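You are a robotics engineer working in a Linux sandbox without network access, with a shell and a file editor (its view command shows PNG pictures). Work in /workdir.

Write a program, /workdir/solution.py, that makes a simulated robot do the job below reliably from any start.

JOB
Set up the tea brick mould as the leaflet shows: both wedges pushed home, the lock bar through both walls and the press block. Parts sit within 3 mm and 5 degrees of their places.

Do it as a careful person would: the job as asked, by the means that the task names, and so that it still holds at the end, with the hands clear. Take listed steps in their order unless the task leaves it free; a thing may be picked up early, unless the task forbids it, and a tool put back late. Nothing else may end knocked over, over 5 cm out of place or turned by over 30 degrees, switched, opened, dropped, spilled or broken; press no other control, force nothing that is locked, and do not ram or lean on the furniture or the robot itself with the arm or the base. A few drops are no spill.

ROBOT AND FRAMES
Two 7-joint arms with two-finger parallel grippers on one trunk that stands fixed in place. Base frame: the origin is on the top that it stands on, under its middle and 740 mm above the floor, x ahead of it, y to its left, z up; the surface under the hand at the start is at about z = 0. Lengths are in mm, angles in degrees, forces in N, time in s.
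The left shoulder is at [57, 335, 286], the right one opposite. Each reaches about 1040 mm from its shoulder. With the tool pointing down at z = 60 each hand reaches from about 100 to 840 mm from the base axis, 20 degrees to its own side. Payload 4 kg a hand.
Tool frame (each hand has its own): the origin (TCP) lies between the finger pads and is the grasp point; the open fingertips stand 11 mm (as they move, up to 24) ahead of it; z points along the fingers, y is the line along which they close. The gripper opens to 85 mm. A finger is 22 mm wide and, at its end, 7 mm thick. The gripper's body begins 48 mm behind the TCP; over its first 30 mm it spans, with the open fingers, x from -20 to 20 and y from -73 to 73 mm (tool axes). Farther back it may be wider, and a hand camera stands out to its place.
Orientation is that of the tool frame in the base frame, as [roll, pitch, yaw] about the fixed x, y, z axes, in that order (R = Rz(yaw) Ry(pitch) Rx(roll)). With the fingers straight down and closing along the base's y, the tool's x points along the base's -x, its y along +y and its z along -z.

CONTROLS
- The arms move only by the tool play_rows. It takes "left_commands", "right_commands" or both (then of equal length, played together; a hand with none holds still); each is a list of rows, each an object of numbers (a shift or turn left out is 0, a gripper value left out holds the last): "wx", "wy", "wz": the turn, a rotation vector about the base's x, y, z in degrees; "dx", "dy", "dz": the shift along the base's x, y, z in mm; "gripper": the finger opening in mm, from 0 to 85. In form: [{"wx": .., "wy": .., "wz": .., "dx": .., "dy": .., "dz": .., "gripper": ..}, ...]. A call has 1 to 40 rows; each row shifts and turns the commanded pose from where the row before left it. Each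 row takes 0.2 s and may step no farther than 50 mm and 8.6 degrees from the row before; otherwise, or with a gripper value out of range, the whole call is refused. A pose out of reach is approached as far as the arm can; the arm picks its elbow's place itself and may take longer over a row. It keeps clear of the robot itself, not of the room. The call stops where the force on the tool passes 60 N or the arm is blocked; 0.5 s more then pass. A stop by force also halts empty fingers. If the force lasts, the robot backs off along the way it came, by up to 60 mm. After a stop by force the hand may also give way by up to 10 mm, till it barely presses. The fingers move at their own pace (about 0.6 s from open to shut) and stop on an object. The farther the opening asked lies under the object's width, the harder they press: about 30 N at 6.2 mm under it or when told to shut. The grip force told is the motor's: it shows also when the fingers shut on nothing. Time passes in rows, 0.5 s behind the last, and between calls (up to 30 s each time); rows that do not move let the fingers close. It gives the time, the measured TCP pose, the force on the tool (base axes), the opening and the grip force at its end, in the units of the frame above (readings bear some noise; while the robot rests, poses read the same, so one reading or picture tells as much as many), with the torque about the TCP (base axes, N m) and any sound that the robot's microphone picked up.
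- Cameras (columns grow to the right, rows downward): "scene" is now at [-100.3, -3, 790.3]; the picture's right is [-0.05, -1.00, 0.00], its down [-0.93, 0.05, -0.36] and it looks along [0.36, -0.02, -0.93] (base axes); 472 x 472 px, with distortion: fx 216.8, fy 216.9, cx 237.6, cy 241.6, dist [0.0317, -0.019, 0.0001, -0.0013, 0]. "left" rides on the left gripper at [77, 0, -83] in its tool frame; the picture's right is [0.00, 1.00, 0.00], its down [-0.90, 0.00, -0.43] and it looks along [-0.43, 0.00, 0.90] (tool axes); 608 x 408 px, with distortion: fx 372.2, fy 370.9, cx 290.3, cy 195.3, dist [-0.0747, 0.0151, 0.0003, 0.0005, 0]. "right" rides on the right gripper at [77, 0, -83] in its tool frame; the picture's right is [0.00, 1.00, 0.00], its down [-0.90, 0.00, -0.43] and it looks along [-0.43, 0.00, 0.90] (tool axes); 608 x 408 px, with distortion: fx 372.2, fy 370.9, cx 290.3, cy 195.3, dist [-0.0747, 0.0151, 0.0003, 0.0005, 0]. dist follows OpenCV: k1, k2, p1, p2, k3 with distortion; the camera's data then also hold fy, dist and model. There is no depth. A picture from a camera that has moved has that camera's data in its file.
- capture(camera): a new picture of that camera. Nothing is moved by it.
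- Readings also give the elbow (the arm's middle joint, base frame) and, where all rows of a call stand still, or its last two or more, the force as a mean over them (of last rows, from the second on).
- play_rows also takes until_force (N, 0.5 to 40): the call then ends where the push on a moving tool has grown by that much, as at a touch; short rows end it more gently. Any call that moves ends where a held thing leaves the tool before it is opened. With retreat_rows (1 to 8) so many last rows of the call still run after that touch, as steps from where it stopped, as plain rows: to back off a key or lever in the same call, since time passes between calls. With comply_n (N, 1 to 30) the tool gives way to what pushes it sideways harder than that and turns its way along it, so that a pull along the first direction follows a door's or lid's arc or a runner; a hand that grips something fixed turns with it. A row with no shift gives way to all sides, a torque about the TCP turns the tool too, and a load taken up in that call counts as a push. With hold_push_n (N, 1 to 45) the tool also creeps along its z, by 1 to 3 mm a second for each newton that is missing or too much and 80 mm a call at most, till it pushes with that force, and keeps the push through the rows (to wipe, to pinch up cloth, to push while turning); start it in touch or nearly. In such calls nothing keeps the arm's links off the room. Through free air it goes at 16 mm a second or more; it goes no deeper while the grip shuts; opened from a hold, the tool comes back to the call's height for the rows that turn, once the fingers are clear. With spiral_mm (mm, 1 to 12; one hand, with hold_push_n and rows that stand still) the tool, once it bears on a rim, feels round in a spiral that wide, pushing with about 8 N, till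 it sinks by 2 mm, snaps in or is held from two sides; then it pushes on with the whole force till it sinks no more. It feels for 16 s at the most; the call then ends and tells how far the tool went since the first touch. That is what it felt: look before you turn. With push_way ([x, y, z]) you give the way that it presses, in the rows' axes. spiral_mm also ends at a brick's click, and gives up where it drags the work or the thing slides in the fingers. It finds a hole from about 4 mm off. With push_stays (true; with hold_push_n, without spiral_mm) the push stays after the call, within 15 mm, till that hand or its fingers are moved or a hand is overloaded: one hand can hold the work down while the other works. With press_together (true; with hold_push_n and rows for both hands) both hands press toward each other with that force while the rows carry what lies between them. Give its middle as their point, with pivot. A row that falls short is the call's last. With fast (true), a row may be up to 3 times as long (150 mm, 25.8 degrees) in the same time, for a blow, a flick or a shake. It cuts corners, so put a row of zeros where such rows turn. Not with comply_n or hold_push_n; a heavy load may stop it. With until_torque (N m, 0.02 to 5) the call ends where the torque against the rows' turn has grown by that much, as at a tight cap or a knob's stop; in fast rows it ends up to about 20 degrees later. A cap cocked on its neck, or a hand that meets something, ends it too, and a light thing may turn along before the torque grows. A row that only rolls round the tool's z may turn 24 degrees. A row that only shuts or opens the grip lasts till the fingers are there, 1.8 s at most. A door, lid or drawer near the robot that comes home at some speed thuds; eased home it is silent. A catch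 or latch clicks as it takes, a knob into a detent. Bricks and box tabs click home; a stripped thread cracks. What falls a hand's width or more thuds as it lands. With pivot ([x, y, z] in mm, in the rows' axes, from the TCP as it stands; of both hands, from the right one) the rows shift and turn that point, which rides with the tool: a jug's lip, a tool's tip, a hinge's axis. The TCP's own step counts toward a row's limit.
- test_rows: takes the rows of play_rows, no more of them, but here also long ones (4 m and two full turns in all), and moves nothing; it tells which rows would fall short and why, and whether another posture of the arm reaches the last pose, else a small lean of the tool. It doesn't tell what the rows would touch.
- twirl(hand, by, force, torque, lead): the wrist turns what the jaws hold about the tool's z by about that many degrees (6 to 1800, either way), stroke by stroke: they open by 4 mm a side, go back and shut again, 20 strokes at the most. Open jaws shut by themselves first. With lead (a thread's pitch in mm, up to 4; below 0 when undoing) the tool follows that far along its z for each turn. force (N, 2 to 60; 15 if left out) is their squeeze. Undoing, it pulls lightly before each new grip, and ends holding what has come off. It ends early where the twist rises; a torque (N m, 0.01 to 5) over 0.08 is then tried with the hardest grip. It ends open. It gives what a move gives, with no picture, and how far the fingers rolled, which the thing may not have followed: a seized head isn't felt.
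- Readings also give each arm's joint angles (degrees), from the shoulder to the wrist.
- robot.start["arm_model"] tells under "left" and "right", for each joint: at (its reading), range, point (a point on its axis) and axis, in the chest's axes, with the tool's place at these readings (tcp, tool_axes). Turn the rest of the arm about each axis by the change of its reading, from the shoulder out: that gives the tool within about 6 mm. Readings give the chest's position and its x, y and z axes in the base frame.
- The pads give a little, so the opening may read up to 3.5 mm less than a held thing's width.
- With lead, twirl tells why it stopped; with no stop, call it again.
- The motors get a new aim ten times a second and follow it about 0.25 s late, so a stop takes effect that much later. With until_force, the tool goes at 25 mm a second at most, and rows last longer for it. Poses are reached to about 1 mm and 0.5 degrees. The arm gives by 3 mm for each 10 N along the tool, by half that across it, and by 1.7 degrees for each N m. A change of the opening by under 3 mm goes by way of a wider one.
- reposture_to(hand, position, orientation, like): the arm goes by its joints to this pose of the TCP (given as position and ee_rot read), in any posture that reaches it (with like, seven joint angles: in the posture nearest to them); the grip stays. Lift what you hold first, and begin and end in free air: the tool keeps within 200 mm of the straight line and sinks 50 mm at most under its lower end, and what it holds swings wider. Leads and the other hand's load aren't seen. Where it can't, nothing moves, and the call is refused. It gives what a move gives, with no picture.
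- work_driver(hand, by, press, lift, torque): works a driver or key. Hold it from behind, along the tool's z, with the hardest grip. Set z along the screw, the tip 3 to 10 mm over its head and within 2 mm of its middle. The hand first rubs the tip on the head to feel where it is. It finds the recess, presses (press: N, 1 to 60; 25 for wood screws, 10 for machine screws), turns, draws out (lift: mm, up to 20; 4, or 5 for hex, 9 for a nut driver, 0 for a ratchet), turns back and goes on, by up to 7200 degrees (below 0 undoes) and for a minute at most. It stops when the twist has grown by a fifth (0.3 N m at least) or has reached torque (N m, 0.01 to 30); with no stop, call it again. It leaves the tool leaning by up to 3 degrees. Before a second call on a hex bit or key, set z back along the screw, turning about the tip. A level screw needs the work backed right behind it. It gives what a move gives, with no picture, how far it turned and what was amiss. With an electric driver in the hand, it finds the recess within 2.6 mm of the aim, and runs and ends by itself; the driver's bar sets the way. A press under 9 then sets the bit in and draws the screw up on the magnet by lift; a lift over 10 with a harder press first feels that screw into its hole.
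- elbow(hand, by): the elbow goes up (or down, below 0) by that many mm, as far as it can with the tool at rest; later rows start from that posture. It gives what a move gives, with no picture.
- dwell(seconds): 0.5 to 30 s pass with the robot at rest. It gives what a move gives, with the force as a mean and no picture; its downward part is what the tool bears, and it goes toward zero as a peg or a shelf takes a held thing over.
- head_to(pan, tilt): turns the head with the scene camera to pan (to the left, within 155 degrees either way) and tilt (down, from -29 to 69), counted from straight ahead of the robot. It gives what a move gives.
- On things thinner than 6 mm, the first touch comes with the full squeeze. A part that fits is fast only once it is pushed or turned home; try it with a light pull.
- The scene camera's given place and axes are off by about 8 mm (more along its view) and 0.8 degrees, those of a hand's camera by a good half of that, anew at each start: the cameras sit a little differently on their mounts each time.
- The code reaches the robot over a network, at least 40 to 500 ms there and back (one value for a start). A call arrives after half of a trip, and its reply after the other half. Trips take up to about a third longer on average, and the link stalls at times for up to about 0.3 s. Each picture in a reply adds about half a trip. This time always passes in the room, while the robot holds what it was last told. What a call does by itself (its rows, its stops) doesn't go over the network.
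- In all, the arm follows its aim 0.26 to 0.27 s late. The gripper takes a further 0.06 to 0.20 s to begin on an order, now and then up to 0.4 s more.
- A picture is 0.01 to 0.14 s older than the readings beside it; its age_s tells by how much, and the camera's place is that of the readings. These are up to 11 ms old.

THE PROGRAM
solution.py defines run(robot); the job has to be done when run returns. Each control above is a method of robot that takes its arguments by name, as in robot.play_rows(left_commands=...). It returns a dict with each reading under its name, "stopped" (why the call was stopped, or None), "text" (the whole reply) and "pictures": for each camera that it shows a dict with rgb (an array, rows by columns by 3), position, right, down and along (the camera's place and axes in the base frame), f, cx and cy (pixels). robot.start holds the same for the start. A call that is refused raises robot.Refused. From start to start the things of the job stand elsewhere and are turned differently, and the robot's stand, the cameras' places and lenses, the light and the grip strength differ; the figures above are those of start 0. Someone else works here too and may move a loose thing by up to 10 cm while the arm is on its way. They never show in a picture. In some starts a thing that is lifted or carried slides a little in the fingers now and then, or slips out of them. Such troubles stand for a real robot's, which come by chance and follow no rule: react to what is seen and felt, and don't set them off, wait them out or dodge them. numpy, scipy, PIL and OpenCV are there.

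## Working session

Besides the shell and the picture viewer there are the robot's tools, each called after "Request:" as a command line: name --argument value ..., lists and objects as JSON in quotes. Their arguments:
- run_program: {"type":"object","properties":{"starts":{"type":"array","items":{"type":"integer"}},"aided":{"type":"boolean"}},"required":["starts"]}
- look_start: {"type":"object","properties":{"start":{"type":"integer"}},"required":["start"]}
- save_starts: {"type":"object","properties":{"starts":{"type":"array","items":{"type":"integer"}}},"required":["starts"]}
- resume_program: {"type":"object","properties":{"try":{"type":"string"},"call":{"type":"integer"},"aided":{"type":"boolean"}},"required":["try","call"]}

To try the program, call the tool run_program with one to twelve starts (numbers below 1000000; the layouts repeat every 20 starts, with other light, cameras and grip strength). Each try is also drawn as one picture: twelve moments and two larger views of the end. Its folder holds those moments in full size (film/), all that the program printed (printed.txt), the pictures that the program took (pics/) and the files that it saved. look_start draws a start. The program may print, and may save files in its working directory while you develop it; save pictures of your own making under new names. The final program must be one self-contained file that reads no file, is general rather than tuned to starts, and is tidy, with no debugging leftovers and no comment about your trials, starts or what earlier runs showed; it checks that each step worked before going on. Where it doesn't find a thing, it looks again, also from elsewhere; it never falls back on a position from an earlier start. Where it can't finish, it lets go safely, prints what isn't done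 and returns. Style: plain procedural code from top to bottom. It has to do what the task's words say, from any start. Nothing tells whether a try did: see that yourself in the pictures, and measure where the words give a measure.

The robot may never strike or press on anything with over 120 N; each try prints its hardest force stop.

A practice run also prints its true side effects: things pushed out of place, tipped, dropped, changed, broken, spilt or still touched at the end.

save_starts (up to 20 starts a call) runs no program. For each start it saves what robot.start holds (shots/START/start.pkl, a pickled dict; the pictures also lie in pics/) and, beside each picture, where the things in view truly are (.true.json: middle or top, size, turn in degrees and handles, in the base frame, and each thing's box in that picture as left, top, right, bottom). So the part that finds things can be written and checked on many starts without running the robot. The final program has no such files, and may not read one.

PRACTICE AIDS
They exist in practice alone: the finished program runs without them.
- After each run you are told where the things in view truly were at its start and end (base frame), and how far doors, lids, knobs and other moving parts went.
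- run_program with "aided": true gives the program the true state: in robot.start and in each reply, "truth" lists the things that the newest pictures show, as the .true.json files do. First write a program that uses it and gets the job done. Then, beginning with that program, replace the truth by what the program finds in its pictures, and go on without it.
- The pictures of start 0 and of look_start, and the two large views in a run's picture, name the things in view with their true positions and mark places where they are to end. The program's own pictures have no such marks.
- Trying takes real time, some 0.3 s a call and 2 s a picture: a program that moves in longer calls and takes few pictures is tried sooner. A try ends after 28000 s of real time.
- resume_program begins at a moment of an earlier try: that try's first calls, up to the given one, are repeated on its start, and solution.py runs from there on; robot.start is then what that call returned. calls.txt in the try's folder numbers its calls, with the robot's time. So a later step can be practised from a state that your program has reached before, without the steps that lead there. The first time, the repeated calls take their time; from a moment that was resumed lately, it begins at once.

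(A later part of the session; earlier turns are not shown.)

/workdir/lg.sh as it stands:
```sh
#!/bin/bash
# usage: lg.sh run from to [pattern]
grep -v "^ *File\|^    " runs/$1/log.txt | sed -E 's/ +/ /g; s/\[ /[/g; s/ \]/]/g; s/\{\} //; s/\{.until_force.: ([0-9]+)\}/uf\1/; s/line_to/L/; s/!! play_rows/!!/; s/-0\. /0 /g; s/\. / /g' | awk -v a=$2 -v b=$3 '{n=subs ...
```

Request:
run_program --starts '[60,62,63,66,68,70,72,75]' --aided true

```text
start 60: the program ran to its end; ended at 5403 s after 1408 calls; force stops 0; side effects: none; picture: runs/024_start60/film.png
truly, at the start (base frame, mm): iron mould bed middle [194.0, 90.0, 19.0], turned 112.0 degrees; brass pattern plate middle [262.0, 268.0, 6.0], turned 53.0 degrees; long mould wall middle [364.0, 216.0, 36.0], turned -86.0 degrees; short mould wall middle [455.0, 310.0, 18.0], turned -59.0 degrees; dark wedge middle [410.0, 252.0, 19.0], turned 59.0 degrees; long mould wall middle [329.0, -112.0, 36.0], turned -96.0 degrees; short mould wall middle [386.0, -220.0, 18.0], turned 173.0 degrees; dark wedge middle [87.0, -236.0, 19.0], turned -134.0 degrees; press block middle [147.0, -75.0, 31.0], turned -179.0 degrees; steel lock bar middle [350.0, 43.0, 5.0], turned -158.0 degrees; brick mould leaflet middle [544.0, 60.0, 133.0], turned -90.0 degrees; flask collar middle [300.0, -435.0, 15.0], turned -90.0 degrees
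truly, at the end (base frame, mm): iron mould bed middle [194.0, 90.0, 19.0], turned 112.0 degrees; brass pattern plate middle [194.0, 90.0, 21.0], turned -67.0 degrees; long mould wall middle [226.0, 103.0, 46.0], turned -68.0 degrees; short mould wall middle [212.0, 45.0, 36.0], turned 112.0 degrees; dark wedge middle [241.0, 110.0, 37.0], turned -68.0 degrees; long mould wall middle [162.0, 76.0, 46.0], turned 112.0 degrees; dark wedge middle [148.0, 71.0, 37.0], turned 112.0 degrees; press block middle [194.0, 89.0, 71.0], turned -68.0 degrees; steel lock bar middle [193.0, 89.0, 66.0], turned -158.0 degrees; leaf basket middle [310.0, -780.0, 27.0], turned -90.0 degrees; glass flask middle [245.0, -650.0, 60.0], turned -90.0 degrees; tea flask leaflet middle [489.0, -650.0, 133.0], turned -90.0 degrees; bamboo flask cap middle [325.0, -535.0, 17.0], turned -90.0 degrees; grip sleeve middle [205.0, -515.0, 28.0], turned -90.0 degrees
Setback: deliberate drop
Setback: the plate lay where no grip brings it to its seat
Setback: deliberate drop
Setback: deliberate drop
Setback: deliberate drop
Setback: deliberate drop
Setback: deliberate drop
Setback: deliberate drop
Setback: deliberate drop
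Setback: the lock bar lay where no grip brings it to its seat
Setback: the lock bar lay where no grip brings it to its seat
Setback: the lock bar lay where no grip brings it to its seat
Setback: the lock bar lay where no grip brings it to its seat
The mould is set up.

start 62: the simulator could not run this start; take another

start 63: the program ran to its end; ended at 2824 s after 741 calls; force stops 0; side effects: none; picture: runs/024_start63/film.png
truly, at the start (base frame, mm): iron mould bed middle [214.0, 427.0, 19.0], turned -76.0 degrees; brass pattern plate middle [132.0, 651.0, 6.0], turned 40.0 degrees; long mould wall middle [350.0, 635.0, 36.0], turned -98.0 degrees; short mould wall middle [422.0, 507.0, 18.0], turned -110.0 degrees; dark wedge middle [274.0, 605.0, 19.0], turned 167.0 degrees; long mould wall middle [283.0, 189.0, 36.0], turned -62.0 degrees; short mould wall middle [163.0, 560.0, 18.0], turned 71.0 degrees; dark wedge middle [430.0, 445.0, 19.0], turned -177.0 degrees; press block middle [127.0, 139.0, 31.0], turned -33.0 degrees; steel lock bar middle [352.0, 423.0, 5.0], turned 12.0 degrees; flask collar middle [350.0, -85.0, 15.0], turned -90.0 degrees; bamboo flask cap middle [375.0, -185.0, 17.0], turned -90.0 degrees; grip sleeve middle [255.0, -165.0, 28.0], turned -90.0 degrees; tea flask leaflet middle [539.0, -300.0, 133.0], turned -90.0 degrees; glass flask middle [295.0, -300.0, 60.0], turned -90.0 degrees
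truly, at the end (base frame, mm): iron mould bed middle [214.0, 427.0, 19.0], turned -76.0 degrees; long mould wall middle [350.0, 635.0, 36.0], turned -98.0 degrees; short mould wall middle [422.0, 507.0, 18.0], turned -110.0 degrees; dark wedge middle [263.0, 569.0, 6.0], turned 166.0 degrees; long mould wall middle [283.0, 189.0, 36.0], turned -62.0 degrees; short mould wall middle [163.0, 560.0, 18.0], turned 71.0 degrees; dark wedge middle [430.0, 445.0, 19.0], turned -177.0 degrees; press block middle [127.0, 139.0, 31.0], turned -33.0 degrees; steel lock bar middle [352.0, 423.0, 5.0], turned 12.0 degrees
Setback: the plate slipped out of the fingers
Setback: no loose plate is to be seen
Setback: no loose plate is to be seen
Setback: no loose plate is to be seen
Setback: no loose plate is to be seen
Setback: no loose plate is to be seen
Setback: no loose plate is to be seen
Not done: plate, long wall, long wall, short wall, short wall, wedge, wedge, press block, lock bar

start 66: the program ran to its end; ended at 6139 s after 1331 calls; force stops 0; side effects: none; picture: runs/024_start66/film.png
truly, at the start (base frame, mm): iron mould bed middle [253.0, -97.0, 19.0], turned 9.0 degrees; brass pattern plate middle [228.0, 81.0, 6.0], turned 166.0 degrees; long mould wall middle [408.0, 163.0, 36.0], turned -64.0 degrees; short mould wall middle [212.0, 240.0, 18.0], turned 97.0 degrees; dark wedge middle [325.0, 229.0, 19.0], turned -89.0 degrees; long mould wall middle [415.0, -238.0, 36.0], turned -121.0 degrees; short mould wall middle [324.0, -359.0, 18.0], turned 91.0 degrees; dark wedge middle [96.0, -236.0, 19.0], turned -172.0 degrees; press block middle [290.0, -289.0, 31.0], turned 7.0 degrees; steel lock bar middle [416.0, -82.0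, 5.0], turned 166.0 degrees; brick mould leaflet middle [595.0, 45.0, 133.0], turned -91.0 degrees; flask collar middle [350.0, -535.0, 15.0], turned -90.0 degrees; bamboo flask cap middle [375.0, -635.0, 17.0], turned -90.0 degrees; grip sleeve middle [255.0, -615.0, 28.0], turned -90.0 degrees
truly, at the end (base frame, mm): iron mould bed middle [252.0, -92.0, 19.0], turned 10.0 degrees; brass pattern plate middle [253.0, -92.0, 21.0], turned 10.0 degrees; long mould wall middle [247.0, -58.0, 46.0], turned 9.0 degrees; short mould wall middle [212.0, 240.0, 18.0], turned 97.0 degrees; dark wedge middle [325.0, 229.0, 19.0], turned -89.0 degrees; long mould wall middle [422.0, -41.0, 18.0], turned 4.0 degrees; short mould wall middle [324.0, -359.0, 18.0], turned 91.0 degrees; dark wedge middle [96.0, -236.0, 19.0], turned -172.0 degrees; press block middle [290.0, -289.0, 31.0], turned 7.0 degrees; steel lock bar middle [418.0, -81.0, 5.0], turned 171.0 degrees; tea tin lid middle [290.0, 740.0, 81.0], turned 90.0 degrees; glass flask middle [295.0, -750.0, 60.0], turned -90.0 degrees; tea tin middle [290.0, 740.0, 34.0], turned 90.0 degrees; tea flask leaflet middle [539.0, -750.0, 133.0], turned -90.0 degrees; leaf basket middle [360.0, -880.0, 27.0], turned -90.0 degrees; grip sleeve middle [255.0, -615.0, 28.0], turned -90.0 degrees
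Setback: deliberate drop
Setback: the fingers did not close on the plate
Setback: the fingers did not close on the plate
Setback: the fingers did not close on the plate
Setback: the fingers did not close on the plate
Setback: the plate lay where no grip brings it to its seat
Setback: deliberate drop
Setback: deliberate drop
Setback: the left arm cannot go there: it found no way there; nothing moved
Setback: no free way for the left hand
Setback: no free way for the left hand
Setback: no free way for the left hand
Setback: no free way for the left hand
Setback: the fingers met something on their way to the long wall
Not done: long wall, short wall, short wall, wedge, wedge, press block, lock bar

start 68: the program ran to its end; ended at 5571 s after 1541 calls; force stops 0; side effects: none; picture: runs/024_start68/film.png
truly, at the start (base frame, mm): iron mould bed middle [199.0, -42.0, 19.0], turned -19.0 degrees; brass pattern plate middle [197.0, 184.0, 6.0], turned -138.0 degrees; long mould wall middle [362.0, 133.0, 36.0], turned -61.0 degrees; short mould wall middle [289.0, 262.0, 18.0], turned 106.0 degrees; dark wedge middle [385.0, -37.0, 19.0], turned -7.0 degrees; long mould wall middle [366.0, -154.0, 36.0], turned -103.0 degrees; short mould wall middle [396.0, -260.0, 18.0], turned 82.0 degrees; dark wedge middle [171.0, -316.0, 19.0], turned 38.0 degrees; press block middle [256.0, -228.0, 31.0], turned -78.0 degrees; steel lock bar middle [519.0, 172.0, 5.0], turned -164.0 degrees; brick mould leaflet middle [568.0, -145.0, 133.0], turned -97.0 degrees; flask collar middle [350.0, -535.0, 15.0], turned -90.0 degrees; bamboo flask cap middle [375.0, -635.0, 17.0], turned -90.0 degrees; grip sleeve middle [255.0, -615.0, 28.0], turned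 -90.0 degrees
truly, at the end (base frame, mm): iron mould bed middle [199.0, -42.0, 19.0], turned -19.0 degrees; long mould wall middle [187.0, -74.0, 46.0], turned 161.0 degrees; short mould wall middle [243.0, -58.0, 36.0], turned -20.0 degrees; dark wedge middle [215.0, 6.0, 37.0], turned -19.0 degrees; long mould wall middle [210.0, -9.0, 46.0], turned -19.0 degrees; short mould wall middle [153.0, -26.0, 36.0], turned -20.0 degrees; dark wedge middle [182.0, -89.0, 37.0], turned 161.0 degrees; press block middle [198.0, -42.0, 71.0], turned 161.0 degrees; steel lock bar middle [243.0, 132.0, 5.0], turned -50.0 degrees; tea tin lid middle [290.0, 740.0, 81.0], turned 90.0 degrees; glass flask middle [295.0, -750.0, 60.0], turned -90.0 degrees; tea tin middle [290.0, 740.0, 34.0], turned 90.0 degrees; tea flask leaflet middle [539.0, -750.0, 133.0], turned -90.0 degrees; leaf basket middle [360.0, -880.0, 27.0], turned -90.0 degrees; grip sleeve middle [255.0, -615.0, 28.0], turned -90.0 degrees; bamboo flask cap middle [375.0, -635.0, 17.0], turned -90.0 degrees
Setback: the plate slipped out of the fingers
Setback: deliberate drop
Setback: deliberate drop
Setback: deliberate drop
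Setback: the short wall slipped out of the fingers
Setback: the short wall slipped out of the fingers
Setback: deliberate drop
Setback: deliberate drop
Setback: deliberate drop
Setback: deliberate drop
Setback: the lock bar lay where no grip brings it to its seat
Setback: the lock bar lay where no grip brings it to its seat
Setback: the lock bar lay where no grip brings it to its seat
Setback: the lock bar lay where no grip brings it to its seat
Setback: the lock bar lay where no grip brings it to its seat
Setback: the lock bar lay where no grip brings it to its seat
Not done: lock bar

start 70: the program ran to its end; ended at 2177 s after 591 calls; force stops 0; side effects: none; picture: runs/024_start70/film.png
truly, at the start (base frame, mm): iron mould bed middle [219.0, 123.0, 19.0], turned 85.0 degrees; brass pattern plate middle [50.0, 192.0, 6.0], turned 46.0 degrees; long mould wall middle [350.0, 334.0, 36.0], turned -87.0 degrees; short mould wall middle [303.0, 309.0, 18.0], turned 15.0 degrees; dark wedge middle [440.0, 100.0, 19.0], turned -137.0 degrees; long mould wall middle [337.0, -149.0, 36.0], turned -93.0 degrees; short mould wall middle [173.0, -225.0, 18.0], turned 90.0 degrees; dark wedge middle [85.0, 61.0, 19.0], turned -16.0 degrees; press block middle [116.0, -124.0, 31.0], turned -98.0 degrees; steel lock bar middle [276.0, -44.0, 5.0], turned 92.0 degrees; brick mould leaflet middle [592.0, 165.0, 133.0], turned -89.0 degrees
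truly, at the end (base frame, mm): iron mould bed middle [219.0, 123.0, 19.0], turned 85.0 degrees; brass pattern plate middle [219.0, 123.0, 21.0], turned 84.0 degrees; long mould wall middle [253.0, 120.0, 46.0], turned -95.0 degrees; short mould wall middle [214.0, 75.0, 36.0], turned -96.0 degrees; dark wedge middle [440.0, 100.0, 19.0], turned -137.0 degrees; long mould wall middle [184.0, 127.0, 46.0], turned 85.0 degrees; short mould wall middle [226.0, 116.0, 32.0], turned -58.0 degrees; dark wedge middle [85.0, 61.0, 19.0], turned -16.0 degrees; press block middle [116.0, -124.0, 31.0], turned -98.0 degrees; steel lock bar middle [276.0, -44.0, 5.0], turned 92.0 degrees; leaf basket middle [360.0, -730.0, 27.0], turned -90.0 degrees; glass flask middle [295.0, -600.0, 60.0], turned -90.0 degrees; tea flask leaflet middle [539.0, -600.0, 133.0], turned -90.0 degrees
Setback: deliberate drop
Setback: deliberate drop
Setback: the short wall lay where no grip brings it to its seat
Setback: the short wall lay where no grip brings it to its seat
Setback: the short wall lay where no grip brings it to its seat
Setback: the short wall lay where no grip brings it to its seat
Setback: the short wall lay where no grip brings it to its seat
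Setback: the short wall lay where no grip brings it to its seat
Not done: short wall, wedge, wedge, press block, lock bar

start 72: the program ran to its end; ended at 3520 s after 1041 calls; force stops 0; side effects: none; picture: runs/024_start72/film.png
truly, at the start (base frame, mm): iron mould bed middle [273.0, 11.0, 19.0], turned -89.0 degrees; brass pattern plate middle [238.0, 197.0, 6.0], turned -107.0 degrees; long mould wall middle [391.0, 218.0, 36.0], turned -118.0 degrees; short mould wall middle [231.0, 360.0, 18.0], turned 62.0 degrees; dark wedge middle [432.0, -2.0, 19.0], turned 38.0 degrees; long mould wall middle [427.0, -237.0, 36.0], turned -113.0 degrees; short mould wall middle [119.0, 50.0, 18.0], turned -68.0 degrees; dark wedge middle [109.0, -199.0, 19.0], turned 155.0 degrees; press block middle [113.0, -78.0, 31.0], turned 30.0 degrees; steel lock bar middle [315.0, -168.0, 5.0], turned -7.0 degrees; brick mould leaflet middle [594.0, 10.0, 133.0], turned -90.0 degrees
truly, at the end (base frame, mm): iron mould bed middle [273.0, 11.0, 19.0], turned -89.0 degrees; long mould wall middle [308.0, 12.0, 46.0], turned -89.0 degrees; long mould wall middle [238.0, 11.0, 46.0], turned 91.0 degrees; dark wedge middle [222.0, 10.0, 37.0], turned 91.0 degrees; press block middle [274.0, 12.0, 71.0], turned 91.0 degrees; steel lock bar middle [273.0, 12.0, 66.0], turned 91.0 degrees; glass flask middle [295.0, -700.0, 60.0], turned -90.0 degrees; tea tin middle [290.0, 790.0, 34.0], turned 90.0 degrees; leaf basket middle [360.0, -830.0, 27.0], turned -90.0 degrees; tea flask leaflet middle [539.0, -700.0, 133.0], turned -90.0 degrees; grip sleeve middle [255.0, -565.0, 28.0], turned -90.0 degrees; bamboo flask cap middle [375.0, -585.0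, 17.0], turned -90.0 degrees
Setback: deliberate drop
Setback: deliberate drop
Setback: deliberate drop
Setback: the long wall is not where it was
Setback: deliberate drop
Setback: deliberate drop
Setback: deliberate drop
Setback: the lock bar lay where no grip brings it to its seat
Setback: the lock bar lay where no grip brings it to its seat
The mould is set up.

start 75: the program did not end by itself; ended at 2047 s after 592 calls; force stops 0; side effects: none; picture: runs/024_start75/film.png
truly, at the start (base frame, mm): iron mould bed middle [278.0, -22.0, 19.0], turned -96.0 degrees; brass pattern plate middle [166.0, 233.0, 6.0], turned 122.0 degrees; long mould wall middle [342.0, 152.0, 36.0], turned -99.0 degrees; short mould wall middle [265.0, 214.0, 18.0], turned 143.0 degrees; dark wedge middle [322.0, 256.0, 19.0], turned -104.0 degrees; long mould wall middle [347.0, -278.0, 36.0], turned -93.0 degrees; short mould wall middle [399.0, -336.0, 18.0], turned 136.0 degrees; dark wedge middle [290.0, -345.0, 19.0], turned -146.0 degrees; press block middle [273.0, -218.0, 31.0], turned -67.0 degrees; steel lock bar middle [117.0, -46.0, 5.0], turned 176.0 degrees; brick mould leaflet middle [538.0, -47.0, 133.0], turned -92.0 degrees; flask collar middle [300.0, -535.0, 15.0], turned -90.0 degrees
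truly, at the end (base frame, mm): iron mould bed middle [278.0, -22.0, 19.0], turned -96.0 degrees; brass pattern plate middle [278.0, -22.0, 21.0], turned -96.0 degrees; long mould wall middle [539.0, 373.0, 8.0], turned -25.0 degrees; short mould wall middle [265.0, 214.0, 18.0], turned 143.0 degrees; dark wedge middle [322.0, 256.0, 19.0], turned -104.0 degrees; long mould wall middle [243.0, -18.0, 46.0], turned 84.0 degrees; short mould wall middle [399.0, -336.0, 18.0], turned 136.0 degrees; dark wedge middle [290.0, -345.0, 19.0], turned -146.0 degrees; press block middle [273.0, -218.0, 31.0], turned -67.0 degrees; steel lock bar middle [117.0, -46.0, 5.0], turned 176.0 degrees; brick mould leaflet middle [538.0, -47.0, 133.0], turned -92.0 degrees; glass flask middle [245.0, -750.0, 60.0], turned -90.0 degrees; tea flask leaflet middle [489.0, -750.0, 133.0], turned -90.0 degrees; leaf basket middle [310.0, -880.0, 27.0], turned -90.0 degrees; bamboo flask cap middle [325.0, -635.0, 17.0], turned -90.0 degrees; grip sleeve middle [205.0, -615.0, 28.0], turned -90.0 degrees
Setback: deliberate drop
Setback: the plate slipped out of the fingers
Setback: the plate slipped out of the fingers
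Setback: deliberate drop
Setback: the fingers did not close on the long wall
Setback: the fingers did not close on the long wall
Setback: the long wall slipped out of the fingers
```

```bash
cd /workdir; W=260 ./lg.sh 024_start63 0 110 | tail -50; tail -5 runs/024_start75/printed.txt; tail -8 runs/024_start75/log.txt | cut -c1-300; ls runs/024_start75
```

```text
[44 140s] next_carry ==== plate left grip [0 0 24.8 180 0 180.] roll 0 op 68 cost 0.4 stage [410 35 -0.2 0 0 0.]
[45 150s] travel right [300 -760 380 180 0 -60.] dq 1
[46 151s] set_fingers 68.4 -> 68.4 grip 0.0 F [0.2, -0.5, 0.5]
[48 166s] L () err [-0.1 0.3 -1 0 0 0.] F [-0.2, 0.2, 0.5] op 68.4
[48 166s] travel left [132.5 651.2 102.6 180 0 -139.3] dq 2
[49 166s] fit_either_way plate 0.87 [132.2 650.7 -0.2 0 0 40.6]
[50 168s] L (5,) uf6 err [0.6 -0.6 0.1 0.1 0.1 0.1] F [0.8, 0.3, -0.3] op 68.4
[51 171s] L (5,) uf6 err [-0.1 -0.7 0.4 0.1 0.1 0.1] F [-0.2, -0.3, -0.1] op 68.4
[52 172s] L (5,) uf6 err [0.1 -0.3 0.2 0 0 0.1] F [0.0, -0.1, 0.0] op 68.4
[53 174s] set_fingers 0.0 -> 53.3 grip 23.5 F [0.3, -0.6, -0.3]
[54 177s] L (5,) uf12 err [0.6 -0.5 -0.2 0 0 0.] F [0.2, 0.8, -4.6] op 53.3
[54 177s] pick True
[55 179s] L () err [0.3 1.2 -0.3 0 0 -0.1] F [-0.7, -0.5, -3.6] op 53.3
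[56 179s] !! reposture_to stopped (left hand): the held thing left the tool; the commanded pose is now the measured one [0.0, -0.6, -0.2] ['stopped (left hand): the held thing left the tool; the commanded pose is now the measured one']
[56 184s] travel SETBACK the plate slipped out of the fingers
[56 184s] carry SETBACK the plate slipped out of the fingers
[57 185s] set_fingers 7.0 -> 8.0 grip 0.0 F [-0.4, 0.5, 0.5]
[58 190s] L (5,) uf12 err [0.1 -0.1 0.8 0 0 0.] F [0.8, 0.6, 0.7] op 8.0
[59 191s] L () err [0.3 0 1.2 0 0 0.] F [-0.3, -0.3, -0.1] op 8.0
[60 193s] set_fingers 85.0 -> 85.3 grip 0.0 F [0.2, 0.7, 0.1]
[61 201s] travel left [286.1 450 415.7 180 -20 0.] dq 2
[63 207s] travel left [286.1 150 415.7 180 -20 0.] dq 0
[65 214s] travel left [300 760 380 180 0 60.] dq 1
[66 217s] travel right [286.1 -450 415.7 180 -20 0.] dq 1
[68 223s] travel right [286.1 -150 415.7 180 -20 0.] dq 1
[69 223s] find_mould True [214.3 427 -0.2 0 0 103.4]
[70 237s] travel right [300 -760 380 180 0 -60.] dq 2
[71 243s] travel left [406.1 120 415.7 180 -20 0.] dq 11
[73 247s] travel left [406.1 400 415.7 180 -20 0.] dq 3
[75 251s] travel left [236.1 680 415.7 180 -20 0.] dq 6
[77 256s] travel right [406.1 -120 415.7 180 -20 0.] dq 12
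[79 261s] travel right [406.1 -400 415.7 180 -20 0.] dq 3
[81 265s] travel right [236.1 -680 415.7 180 -20 0.] dq 8
[83 275s] travel left [186.1 30 415.7 180 -20 0.] dq 7
[85 283s] travel left [336.1 580 415.7 180 -20 0.] dq 14
[87 288s] travel left [356.1 280 415.7 180 -20 0.] dq 1
[89 292s] travel left [300 760 380 180 0 60.] dq 1
[90 302s] travel right [186.1 -30 415.7 180 -20 0.] dq 3
[92 310s] travel right [336.1 -580 415.7 180 -20 0.] dq 8
[94 315s] travel right [356.1 -280 415.7 180 -20 0.] dq 2
[97 328s] L () err [0.3 0.5 0.2 0.2 -0.2 -0.2] F [0.7, 1.1, -0.1] op 85.2
[97 328s] travel right [425.3 -468.7 190.6 -180 0 -135.] dq 2
[99 335s] travel right [423.8 -444.6 191.6 180 -20 -15.] dq 3
[101 342s] travel right [437.2 -424.5 190.6 180 0 105.] dq 0
[103 344s] L () err [-0.4 0.4 0.4 -0.1 -0.1 0.] F [0.0, 0.3, -0.2] op 85.2
[104 350s] travel right [300 -760 380 180 0 -60.] dq 1
[105 362s] L () err [0.9 0.7 0.8 0 0 0.] F [-0.1, -0.2, 0.5] op 85.3
[108 371s] L () err [-0.1 1.6 -0.4 0.3 -0.1 0.1] F [0.9, -0.9, 0.0] op 85.3
[109 373s] L () err [-0.3 -1.1 -0.4 0.3 -0.1 0.1] F [-0.1, -0.3, -0.3] op 85.3
[109 373s] travel left [397.6 -403.6 176.3 180 -40 -45.] dq 1
Setback: the plate slipped out of the fingers
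Setback: deliberate drop
Setback: the fingers did not close on the long wall
Setback: the fingers did not close on the long wall
Setback: the long wall slipped out of the fingers
[580 2014s] travel right [449.3  96.7 172.6 180.    0.  135. ] dq 2
[582 2016s] line_to () {} err [ 0.4 -0.3 -0.1  0.   0.   0. ] F [0.2, 0.2, 0.3] op 85.4
[583 2018s] line_to () {} err [0.2 0.6 0.6 0.  0.  0. ] F [0.0, -0.2, 0.8] op 85.4
[585 2025s] travel right [ 300. -760.  380.  180.    0.  -60.] dq 0
[587 2033s] line_to () {} err [ 0.1 -0.1  1.4 -0.1  0.1  0.1] F [-0.7, 0.2, 0.4] op 85.1
[587 2033s] travel left [447.1  78.  173.6 180.  -20.    0. ] dq 1
[589 2040s] travel left [ 452.2   19.2  244.8  180.     0.  -105. ] dq 2
[591 2046s] travel left [442.5  84.8 172.6 180.    0.  165. ] dq 2
calls.txt
film
film.png
log.txt
pics
printed.txt
solution.py
```

View /workdir/runs/024_start63/film.png

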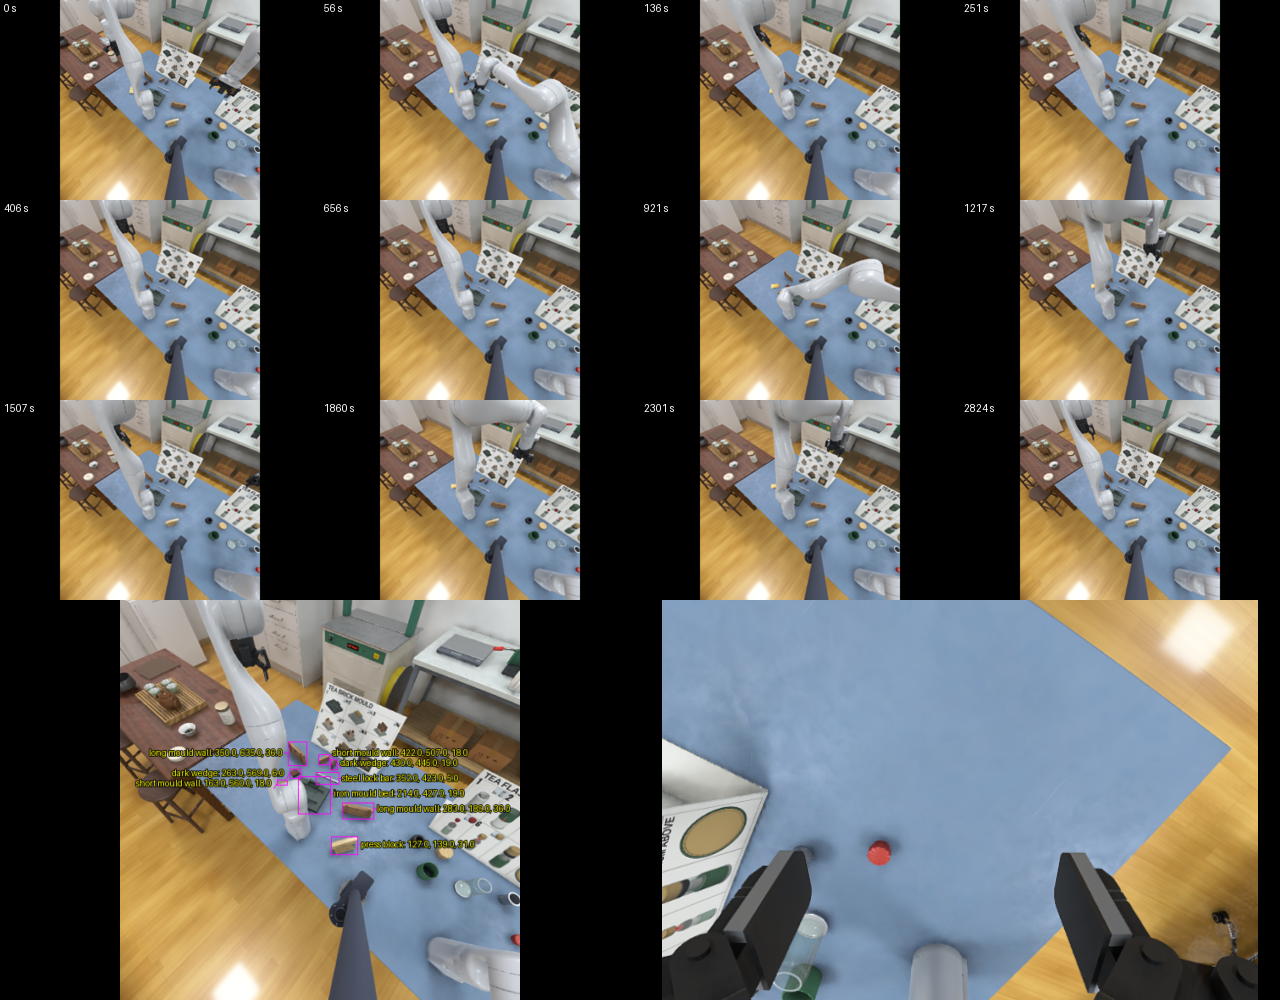

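```bash
cd /workdir && cat dev/show.py; O=0 K=1 python dev/show.py 024_start63 62 76 86 88; python - <<'E'
import pickle
D=pickle.load(open('/workdir/runs/024_start63/views.pkl','rb'))
for v in D['views']:
    if 56<v['n']<100: print(v['n'],[(t['centre'],t['yaw'],t['tilt']) for t in v['truth'] if 'plate' in t['name'] or 'wedge' in t['name']])
E
```

```text
exec(open('/workdir/dev/data.py').read())
# usage: show.py run n n n ... ; env K scale, O=0 no overlay
import os
D=pickle.load(open(f'runs/{sys.argv[1]}/views.pkl','rb'))
V={v['n']:v for v in D['views']}
ims=[]; k=float(os.environ.get('K',1))
for n in map(int,sys.argv[2:]):
    v=V[min(V,key=lambda m:abs(m-n))]
    STATE['mount']=dict(v.get('mount') or D['state']['mount'])
    view=make_view(v['pic'],v['hand'],v['tool'],v['opening'])
    view['image']=255*(v['pic']['rgb']/255.)**float(os.environ.get('G',0.8))
    im=np.ascontiguousarray(draw(view,v.get('things',[]) if os.environ.get('O','1')=='1' else [],k=k))
    cv2.putText(im,str(v['n']),(5,20),0,0.6,(0,255,255),2); ims.append(im)
c=int(os.environ.get('C',2))
while len(ims)%c: ims.append(ims[0]*0)
cv2.imwrite('/tmp/a.png',np.vstack([np.hstack(ims[i:i+c]) for i in range(0,len(ims),c)]))
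62 [([184.0, 670.0, 6.0], 142.0, 180), ([263.0, 569.0, 6.0], 166.0, 83), ([430.0, 445.0, 19.0], -177.0, 0)]
64 [([184.0, 670.0, 6.0], 142.0, 180), ([263.0, 569.0, 6.0], 166.0, 83), ([430.0, 445.0, 19.0], -177.0, 0)]
67 [([184.0, 670.0, 6.0], 142.0, 180), ([263.0, 569.0, 6.0], 166.0, 83), ([430.0, 445.0, 19.0], -177.0, 0)]
69 [([184.0, 670.0, 6.0], 142.0, 180), ([263.0, 569.0, 6.0], 166.0, 83), ([430.0, 445.0, 19.0], -177.0, 0)]
72 [([184.0, 670.0, 6.0], 142.0, 180), ([263.0, 569.0, 6.0], 166.0, 83), ([430.0, 445.0, 19.0], -177.0, 0)]
74 [([184.0, 670.0, 6.0], 142.0, 180), ([263.0, 569.0, 6.0], 166.0, 83), ([430.0, 445.0, 19.0], -177.0, 0)]
76 [([184.0, 670.0, 6.0], 142.0, 180), ([263.0, 569.0, 6.0], 166.0, 83), ([430.0, 445.0, 19.0], -177.0, 0)]
78 [([184.0, 670.0, 6.0], 142.0, 180), ([263.0, 569.0, 6.0], 166.0, 83), ([430.0, 445.0, 19.0], -177.0, 0)]
80 [([184.0, 670.0, 6.0], 142.0, 180), ([263.0, 569.0, 6.0], 166.0, 83), ([430.0, 445.0, 19.0], -177.0, 0)]
82 [([184.0, 670.0, 6.0], 142.0, 180), ([263.0, 569.0, 6.0], 166.0, 83), ([430.0, 445.0, 19.0], -177.0, 0)]
84 [([184.0, 670.0, 6.0], 142.0, 180), ([263.0, 569.0, 6.0], 166.0, 83), ([430.0, 445.0, 19.0], -177.0, 0)]
86 [([184.0, 670.0, 6.0], 142.0, 180), ([263.0, 569.0, 6.0], 166.0, 83), ([430.0, 445.0, 19.0], -177.0, 0)]
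88 [([184.0, 670.0, 6.0], 142.0, 180), ([263.0, 569.0, 6.0], 166.0, 83), ([430.0, 445.0, 19.0], -177.0, 0)]
91 [([184.0, 670.0, 6.0], 142.0, 180), ([263.0, 569.0, 6.0], 166.0, 83), ([430.0, 445.0, 19.0], -177.0, 0)]
93 [([184.0, 670.0, 6.0], 142.0, 180), ([263.0, 569.0, 6.0], 166.0, 83), ([430.0, 445.0, 19.0], -177.0, 0)]
95 [([184.0, 670.0, 6.0], 142.0, 180), ([263.0, 569.0, 6.0], 166.0, 83), ([430.0, 445.0, 19.0], -177.0, 0)]
98 [([184.0, 670.0, 6.0], 142.0, 180), ([263.0, 569.0, 6.0], 166.0, 83), ([430.0, 445.0, 19.0], -177.0, 0)]
```

View /tmp/a.png

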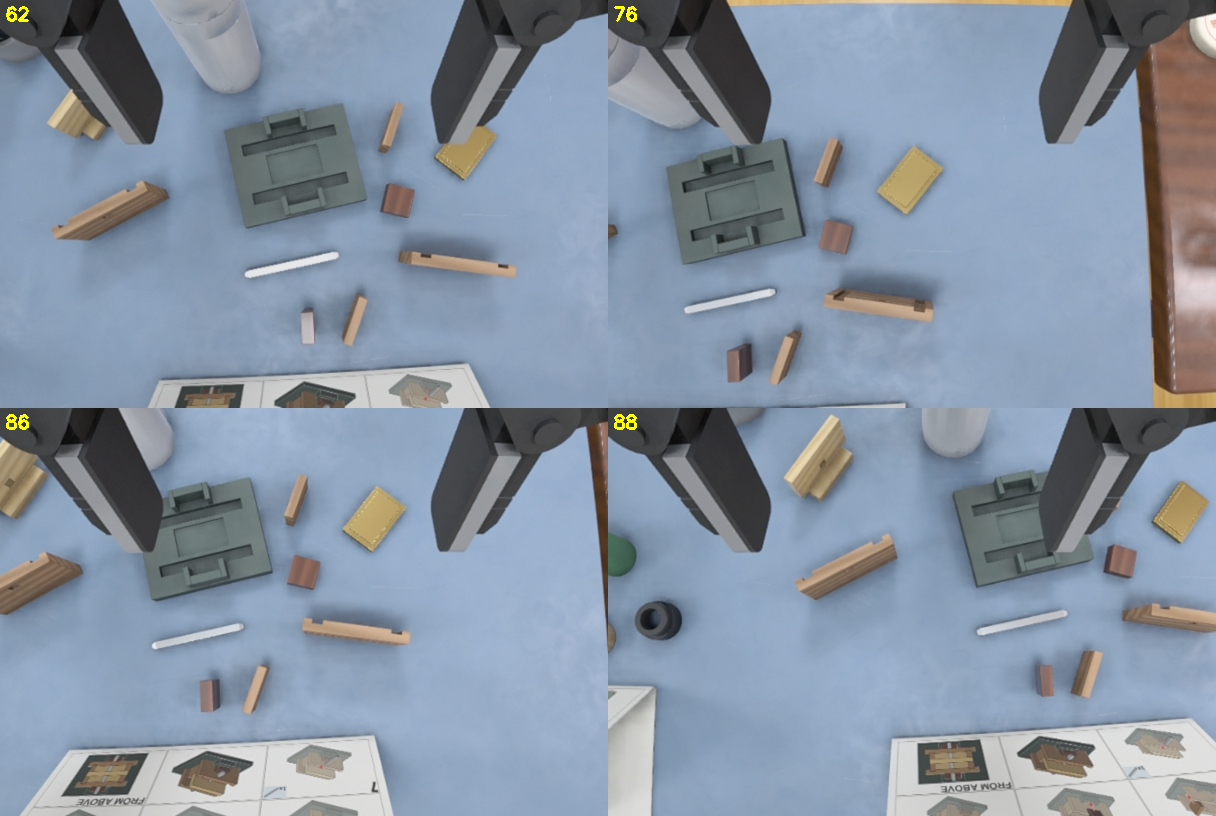

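```bash
cd /workdir && cat dev/slips.py; for r in 020 021 023 024; do echo == $r; grep -H "slipped" runs/${r}_*/printed.txt | sort | uniq -c; done; free -m; tail -3 runs/024_start75/calls.txt; grep "real time" runs/024*/log.txt
```

```text
import sys,re,glob
# for each slip: time since the fingers closed, the control in which it was noticed, and how the part was found again
for f in sorted(sum((glob.glob(f'/workdir/runs/{r}*/log.txt') for r in sys.argv[1:]),[])):
    L=open(f).read().split('\n'); closed=None; seen=-1
    for i,l in enumerate(L):
        m=re.match(r'\[(\d+) (\d+)s\] (\w+) (.*)',l)
        if not m: continue
        if m[3]=='set_fingers' and m[4].startswith('0.0'): closed=int(m[2]),int(m[1])
        if m[3]=='fit_either_way': last=m[4]
        if 'slipped' in l and int(m[1])!=seen:
            seen=int(m[1]); kind=re.search('the (.*) slipped',l)[1]
            j=next((j for j in range(i,len(L)) if '] look_again' in L[j] and 'SETBACK' not in L[j]),len(L))
            got=[x.strip()[len(kind):] for x in L[j+1:j+10] if x.startswith('      '+kind)]
            print(re.sub(' +',' ',f"{f.split('/')[-2][4:]} {kind} +{int(m[2])-closed[0]}s +{int(m[1])-closed[1]} {m[3]} from {last[len(kind)+5:]} -> {got}").replace('-0. ','0 ').replace('. ',' '))
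== 020
      1 runs/020_start26/printed.txt:Setback: the long wall slipped out of the fingers
      1 runs/020_start26/printed.txt:Setback: the short wall slipped out of the fingers
      1 runs/020_start26/printed.txt:Setback: the wedge slipped out of the fingers
      1 runs/020_start28/printed.txt:Setback: the long wall slipped out of the fingers
      1 runs/020_start28/printed.txt:Setback: the wedge slipped out of the fingers
== 021
      1 runs/021_start38/printed.txt:Setback: the wedge slipped out of the fingers
== 023
      2 runs/023_start51/printed.txt:Setback: the short wall slipped out of the fingers
== 024
      1 runs/024_start63/printed.txt:Setback: the plate slipped out of the fingers
      1 runs/024_start68/printed.txt:Setback: the plate slipped out of the fingers
      2 runs/024_start68/printed.txt:Setback: the short wall slipped out of the fingers
      1 runs/024_start75/printed.txt:Setback: the long wall slipped out of the fingers
      2 runs/024_start75/printed.txt:Setback: the plate slipped out of the fingers
               total        used        free      shared  buff/cache   available
Mem:            3984         360        2989          13         871        3624
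Swap:              0           0           0
589 2040.6 s capture
590 2046.5 s reposture_to
591 2046.6 s capture
runs/024_start60/log.txt:[1408 5403s] real time 5246.131184577942 cpu 748.446539628
runs/024_start63/log.txt:[741 2824s] real time 3060.667462348938 cpu 525.229828636
runs/024_start66/log.txt:[1331 6139s] real time 5689.042288303375 cpu 1121.676018439
runs/024_start68/log.txt:[1541 5571s] real time 5571.553883314133 cpu 832.60911304
runs/024_start70/log.txt:[591 2176s] real time 2800.0966651439667 cpu 465.852320235
runs/024_start72/log.txt:[1041 3520s] real time 3693.0848817825317 cpu 489.741746925
```

```bash
cd /workdir && for s in 68 75; do echo == $s; W=230 ./lg.sh 024_start$s 0 2000 "====|DROP|find_anyhow|SETBACK|push_clear" | grep -v "carry SETBACK\|pick SETBACK"; done
```

```text
== 68
[31 92s] next_carry ==== plate right grip [0 0 24.8 180 0 180.] roll 0 op 68 cost 0.3 seat 0
[45 156s] travel SETBACK the plate slipped out of the fingers
[102 349s] find_anyhow plate spot [210 138 3] [203.9 147.5 0 -0.4 -0.2 167.] 0.90 truth [([204.0, 147.0, 6.0], 167.0, 0)] middle [203.9 147.4 5.3]
[102 349s] next_carry ==== plate right grip [0.1 0 24.8 180 -0.2 180.] roll 0 op 68 cost 0.3 seat 0
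[127 408s] next_carry ==== long wall left grip [0 0 68.7 180 0 180.] roll 0 op 31 cost -1.0 seat 0
[141 457s] ######## DROP long wall [-59.6 -3.1 100.9 0 0 177.]
[196 642s] find_anyhow long wall spot [348 -96 39] [323.6 -85.5 65 119.1 89.9 99.2] 0.78 truth [([362.0, 133.0, 36.0], -61.0, 0), ([357.0, -98.0, 65.0], -165.0, 90)] middle [357.4 -97.7 65.]
[216 722s] find_anyhow long wall spot [384 90 27] [362.6 132.7 0 0.2 0 -61.1] 0.83 truth [([362.0, 133.0, 36.0], -61.0, 0), ([357.0, -98.0, 65.0], -165.0, 90)] middle [362.5 132.6 35.9]
[216 722s] next_carry ==== long wall left grip [0 0 68.7 180 0 0.] roll 0 op 31 cost -1.0 seat 0
[236 769s] next_carry ==== long wall right grip [-35.3 0 63.4 180 50 180.] roll 0 op 31 cost 6.7 stage [425.3 320 -0.2 0 0 90.]
[257 833s] next_carry ==== long wall left grip [0 0 68.7 180 0 180.] roll 0 op 31 cost -1.0 seat 0
[271 868s] ######## DROP long wall [-0.5 -36.6 120.6 -0.1 -0.2 -168.]
[326 1052s] find_anyhow long wall spot [210 -18 45] [176.1 -12.7 26.1 0.1 0 -13.4] 0.83 truth [([187.0, -74.0, 46.0], 161.0, 0), ([176.0, -13.0, 62.0], -13.0, 0)] middle [176.1 -12.8 62.]
[326 1052s] next_carry ==== long wall left grip [0 0 68.7 180 0 180.] roll 0 op 31 cost -1.0 seat 0
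[345 1098s] next_carry ==== short wall right grip [0 0 39.7 180 0 0.] roll 0 op 28 cost -1.0 seat 0
[359 1138s] ######## DROP short wall [-25.2 -96.3 115.3 0.1 0.1 -94.9]
[416 1332s] find_anyhow short wall spot [258 132 3] [276.7 149.9 5.2 89.8 -0.1 -81.4] 0.87 truth [([259.0, 147.0, 6.0], -6.0, 90), ([396.0, -260.0, 18.0], 82.0, 0)] middle [259 147.2 5.2]
[435 1402s] find_anyhow short wall spot [384 -258 21] [396.5 -259.7 35.5 179.5 0.1 172.6] 0.83 truth [([259.0, 147.0, 6.0], -6.0, 90), ([396.0, -260.0, 18.0], 82.0, 0)] middle [396.5 -259.5 17.6]
[435 1402s] next_carry ==== short wall right grip [18.9 22.5 17.9 -90 0 139.9] roll 0 op 52 cost 7.1 stage [379.5 296.1 31.1 -150 -90 0.]
[456 1491s] next_carry ==== short wall left grip [32.3 0 27.5 180 -50 180.] roll 0 op 28 cost 4.3 stage [350 -370 -0.2 0 0 60.]
[478 1544s] next_carry ==== short wall right grip [0 0 39.7 180 0 180.] roll 0 op 28 cost -0.1 seat 0
[492 1584s] travel SETBACK the short wall slipped out of the fingers
[549 1777s] find_anyhow short wall spot [348 -102 15] [347.7 -101.9 35.6 179.7 -0.2 -148.1] 0.86 truth [([348.0, -102.0, 18.0], 122.0, 180), ([396.0, -260.0, 18.0], 82.0, 0)] middle [347.6 -101.8 17.7]
[568 1854s] find_anyhow short wall spot [384 -258 21] [396.6 -259.5 -0.4 0.6 -0.1 -7.4] 0.80 truth [([348.0, -102.0, 18.0], 122.0, 180), ([396.0, -260.0, 18.0], 82.0, 0)] middle [396.5 -259.6 17.5]
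[568 1854s] next_carry ==== short wall left grip [0 0 39.7 180 -0.1 180.] roll 0 op 28 cost -1.0 seat 0
[590 1912s] next_carry ==== short wall left grip [28.4 0 5.3 0 30.2 180.] roll 5 op 28 cost 6.3 stage [403.9 320.5 31.1 60 -90 0.]
[609 1966s] next_carry ==== short wall right grip [30.5 0 29.3 180 40 0.] roll 0 op 28 cost 4.0 stage [395 305 -0.2 0 0 -150.]
[625 2005s] L SETBACK the short wall slipped out of the fingers
[625 2005s] travel SETBACK the short wall slipped out of the fingers
[686 2215s] find_anyhow short wall spot [390 300 15] [396.1 302.8 -0.2 0 0 29.2] 0.82 truth [([396.0, 303.0, 18.0], -61.0, 0), ([153.0, -25.0, 36.0], -20.0, 0)] middle [396.1 302.8 17.7]
[686 2215s] next_carry ==== short wall left grip [0 0 39.7 180 0 180.] roll 0 op 28 cost -1.0 seat 0
[696 2249s] ######## DROP short wall [-61.1 -61.3 109.6 -0.1 -0.2 -104.8]
[753 2473s] find_anyhow short wall spot [348 108 3] [345.4 132.4 5.1 90.2 0 34.3] 0.89 truth [([356.0, 117.0, 6.0], -43.0, 90), ([153.0, -25.0, 36.0], -20.0, 0)] middle [355.5 117.6 5.1]
[753 2473s] next_carry ==== short wall left grip [18.9 22.5 17.9 -90 0 140.] roll 0 op 52 cost 9.1 stage [410.5 313.9 31.1 30 -90 0.]
[770 2550s] next_carry ==== short wall right grip [30.5 0 29.3 180 -40 180.] roll 0 op 28 cost 4.0 stage [395 305 -0.2 0 0 -150.]
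[792 2615s] next_carry ==== short wall left grip [0 0 39.7 180 0 180.] roll 0 op 28 cost -1.0 seat 0
[818 2681s] next_carry ==== wedge left grip [0 8 46.9 180 0 90.] roll 0 op 56 cost 0.6 seat 0
[829 2726s] ######## DROP wedge [-24 37.1 110.2 -0.3 -0.1 4.6]
[884 2943s] find_anyhow wedge spot [174 -318 21] [171.2 -316.3 -0.2 0.6 -0.1 37.5] 0.80 truth [([168.0, -74.0, 102.0], 70.0, 90), ([171.0, -316.0, 19.0], 38.0, 0)] middle [171.2 -316.4 18.7]
[900 3023s] find_anyhow wedge spot [174 -72 129] [186.6 -79.1 101.7 -96.7 89.3 67.9] 0.76 truth [([168.0, -74.0, 102.0], 70.0, 90), ([171.0, -316.0, 19.0], 38.0, 0)] middle [168.4 -74.1 101.7]
[900 3023s] next_carry ==== wedge left grip [-13.1 -2.7 18.9 90 0 90.7] roll 0 op 54 cost -0.8 stage [412 313.4 19.7 150 90 0.]
[914 3075s] next_carry ==== wedge left grip [7.4 0 40.7 180 -30.1 180.] roll 0 op 32 cost 2.3 stage [380.6 78.9 -0.2 0 0 -150.]
[932 3159s] next_carry ==== wedge left grip [0 8 46.9 180 0 90.] roll 0 op 56 cost 0.6 seat 0
[961 3234s] next_carry ==== wedge right grip [-11.3 0 37.4 180 50 180.] roll 0 op 32 cost 4.6 stage [394.4 306.1 -0.2 0 0 30.]
[980 3302s] next_carry ==== wedge left grip [0 8 46.9 180 0 90.] roll 0 op 56 cost 0.6 seat 0
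[995 3349s] ######## DROP wedge [-18.8 -116.1 121.1 -0.2 -0.1 -174.8]
[1050 3554s] find_anyhow wedge spot [264 36 9] [272.8 53.9 8 89.3 0.4 -37.] 0.84 truth [([261.0, 39.0, 8.0], -37.0, 90), ([183.0, -89.0, 37.0], 160.0, 0)] middle [261.5 38.8 8.2]
[1050 3554s] next_carry ==== wedge left grip [0 17.9 10.2 180 89.3 90.] roll 0 op 56 cost 0.8 stage [404.4 288.6 7.9 90 0 -150.]
[1066 3622s] next_carry ==== wedge left grip [0 20.8 38.3 180 -50 -90.] roll 0 op 56 cost 8.0 stage [379.4 78.9 -0.2 0 0 150.]
[1086 3682s] next_carry ==== wedge left grip [0 8 46.9 180 0 90.] roll 0 op 56 cost 0.6 seat 0
[1116 3770s] next_carry ==== press block left grip [0 0 62.7 180 0 180.] roll 0 op 30 cost -1.1 seat 0
[1142 3835s] next_carry ==== lock bar left grip [-20 0 26.7 180 0 0.] roll 0 op 26 cost 1.5 seat 0
[1152 3879s] ######## DROP lock bar [-13.6 -125.4 116.6 -0.1 -0.1 89.6]
[1208 4106s] find_anyhow lock bar spot [252 72 3] [263.5 85.9 4.7 88.9 -0.1 -109.4] 0.83 truth [([259.0, 88.0, 5.0], -20.0, 0)] middle [258.9 87.5 4.8]
[1208 4106s] next_carry ==== NO PLAN lock bar[263.5 85.9 4.7 88.9 -0.1 -109.4]
[1216 4155s] push_clear done
[1271 4387s] find_anyhow lock bar spot [228 60 3] [243.4 98.3 4.6 91 0 62.3] 0.81 truth [([248.0, 96.0, 5.0], -28.0, 0)] middle [247.8 96 4.5]
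[1271 4387s] next_carry ==== NO PLAN lock bar[243.4 98.3 4.6 91 0 62.3]
[1279 4437s] push_clear done
[1334 4672s] find_anyhow lock bar spot [222 90 3] [231.2 109.6 4.6 90.6 -0.1 51.3] 0.84 truth [([235.0, 107.0, 5.0], -39.0, 0)] middle [235.1 106.5 4.6]
[1334 4672s] next_carry ==== NO PLAN lock bar[231.2 109.6 4.6 90.6 -0.1 51.3]
[1342 4716s] push_clear done
[1397 4945s] find_anyhow lock bar spot [216 90 9] [228.6 112.6 4.6 90.6 -0.1 48.3] 0.92 truth [([232.0, 109.0, 5.0], -42.0, 0)] middle [232.3 109.3 4.5]
[1397 4945s] next_carry ==== NO PLAN lock bar[228.6 112.6 4.6 90.6 -0.1 48.3]
[1406 4990s] push_clear done
[1461 5225s] find_anyhow lock bar spot [210 96 3] [230.9 110 2.1 -72.3 0 44.3] 0.60 truth [([229.0, 112.0, 5.0], -46.0, 0)] middle [227.6 113.4 3.6]
[1461 5225s] next_carry ==== NO PLAN lock bar[230.9 110 2.1 -72.3 0 44.3]
[1472 5278s] push_clear done
[1528 5511s] find_anyhow lock bar spot [192 90 3] [223.8 122.7 4.7 -91.2 0 -139.6] 0.85 truth [([227.0, 119.0, 5.0], -50.0, 0)] middle [227 118.9 4.6]
[1528 5511s] next_carry ==== NO PLAN lock bar[223.8 122.7 4.7 -91.2 0 -139.6]
[1537 5554s] push_clear done
== 75
[31 98s] next_carry ==== plate right grip [0 0 24.8 180 0 180.] roll 0 op 68 cost 1.2 seat 0
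[45 163s] ######## DROP plate [42.8 18.2 96.1 0 0.2 -1.9]
[103 370s] find_anyhow plate spot [270 -6 27] [265.2 10.6 18.2 0.2 0 92.7] 0.82 truth [([265.0, 11.0, 24.0], 93.0, 0)] middle [265.2 10.6 23.5]
[103 370s] next_carry ==== plate left grip [20 0 24.8 180 0 180.] roll 0 op 68 cost 1.8 stage [440 305 -0.2 0 0 30.]
[120 432s] next_carry ==== plate left grip [0 0 24.8 180 0 180.] roll 0 op 68 cost 0.3 seat 0
[128 446s] L SETBACK the plate slipped out of the fingers
[186 663s] find_anyhow plate spot [414 300 3] [437.6 311.6 0 0.6 0 20.] 0.86 truth [([438.0, 311.0, 6.0], 20.0, 0)] middle [437.7 311.5 5.3]
[186 663s] next_carry ==== plate left grip [0 0 24.8 180 0 0.] roll 0 op 68 cost 0.3 seat 0
[194 689s] L SETBACK the plate slipped out of the fingers
[252 897s] find_anyhow plate spot [414 312 3] [435.3 318.5 -0.1 -1 -0.1 -173.2] 0.85 truth [([435.0, 318.0, 6.0], 7.0, 0)] middle [435.3 318.5 5.2]
[252 897s] next_carry ==== plate left grip [3.7 0 27.5 180 -10.1 180.] roll 0 op 68 cost 2.2 seat 0
[273 948s] next_carry ==== long wall left grip [0 0 68.7 180 0 0.] roll 0 op 31 cost -1.0 seat 0
[293 995s] next_carry ==== long wall left grip [0 0 68.7 180 0 180.] roll 0 op 31 cost -1.0 seat 0
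[303 1017s] ######## DROP long wall [47.5 -53.4 103.1 0 -0.1 -164.]
[358 1225s] find_anyhow long wall spot [360 36 33] [339.4 74.8 31.4 -110.3 0.1 -90.4] 0.85 truth [([373.0, 74.0, 19.0], -90.0, 111), ([243.0, -18.0, 46.0], 84.0, 0)] middle [373.1 74.5 19.]
[358 1225s] next_carry ==== long wall left grip [-14.1 -16.7 35.9 -90 0 -40.1] roll 5 op 85 cost 6.9 stage [470.7 302.6 64.7 -150 90 0.]
[373 1279s] next_carry ==== long wall left grip [-29.9 0 35.9 90 0 90.] roll 0 op 85 cost -0.8 stage [404.7 319.7 64.7 0 90 0.]
[438 1508s] find_anyhow long wall spot [426 324 27] [474.5 305 64.9 -85.6 89.9 68.9] 0.81 truth [([442.0, 320.0, 65.0], -11.0, 90), ([243.0, -18.0, 46.0], 84.0, 0)] middle [442.1 320.5 64.9]
[438 1508s] next_carry ==== long wall left grip [-29.9 0 35.9 -90 0 -89.9] roll 0 op 85 cost -0.8 stage [470.4 322.9 64.7 150 90 0.]
[502 1753s] find_anyhow long wall spot [426 324 33] [474.5 304.8 64.9 -108.7 89.9 45.8] 0.81 truth [([442.0, 320.0, 65.0], -11.0, 90), ([243.0, -18.0, 46.0], 84.0, 0)] middle [442.1 320.3 64.9]
[502 1753s] next_carry ==== long wall left grip [-50.9 0 35.9 90 0 90.1] roll 0 op 85 cost -0.8 stage [470.4 322.9 64.7 150 90 0.]
[516 1795s] next_carry ==== long wall right grip [12.7 0 63.5 180 50 180.] roll 0 op 31 cost 5.3 stage [440 304.7 -0.2 0 0 0.]
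[532 1836s] travel SETBACK the long wall slipped out of the fingers
```

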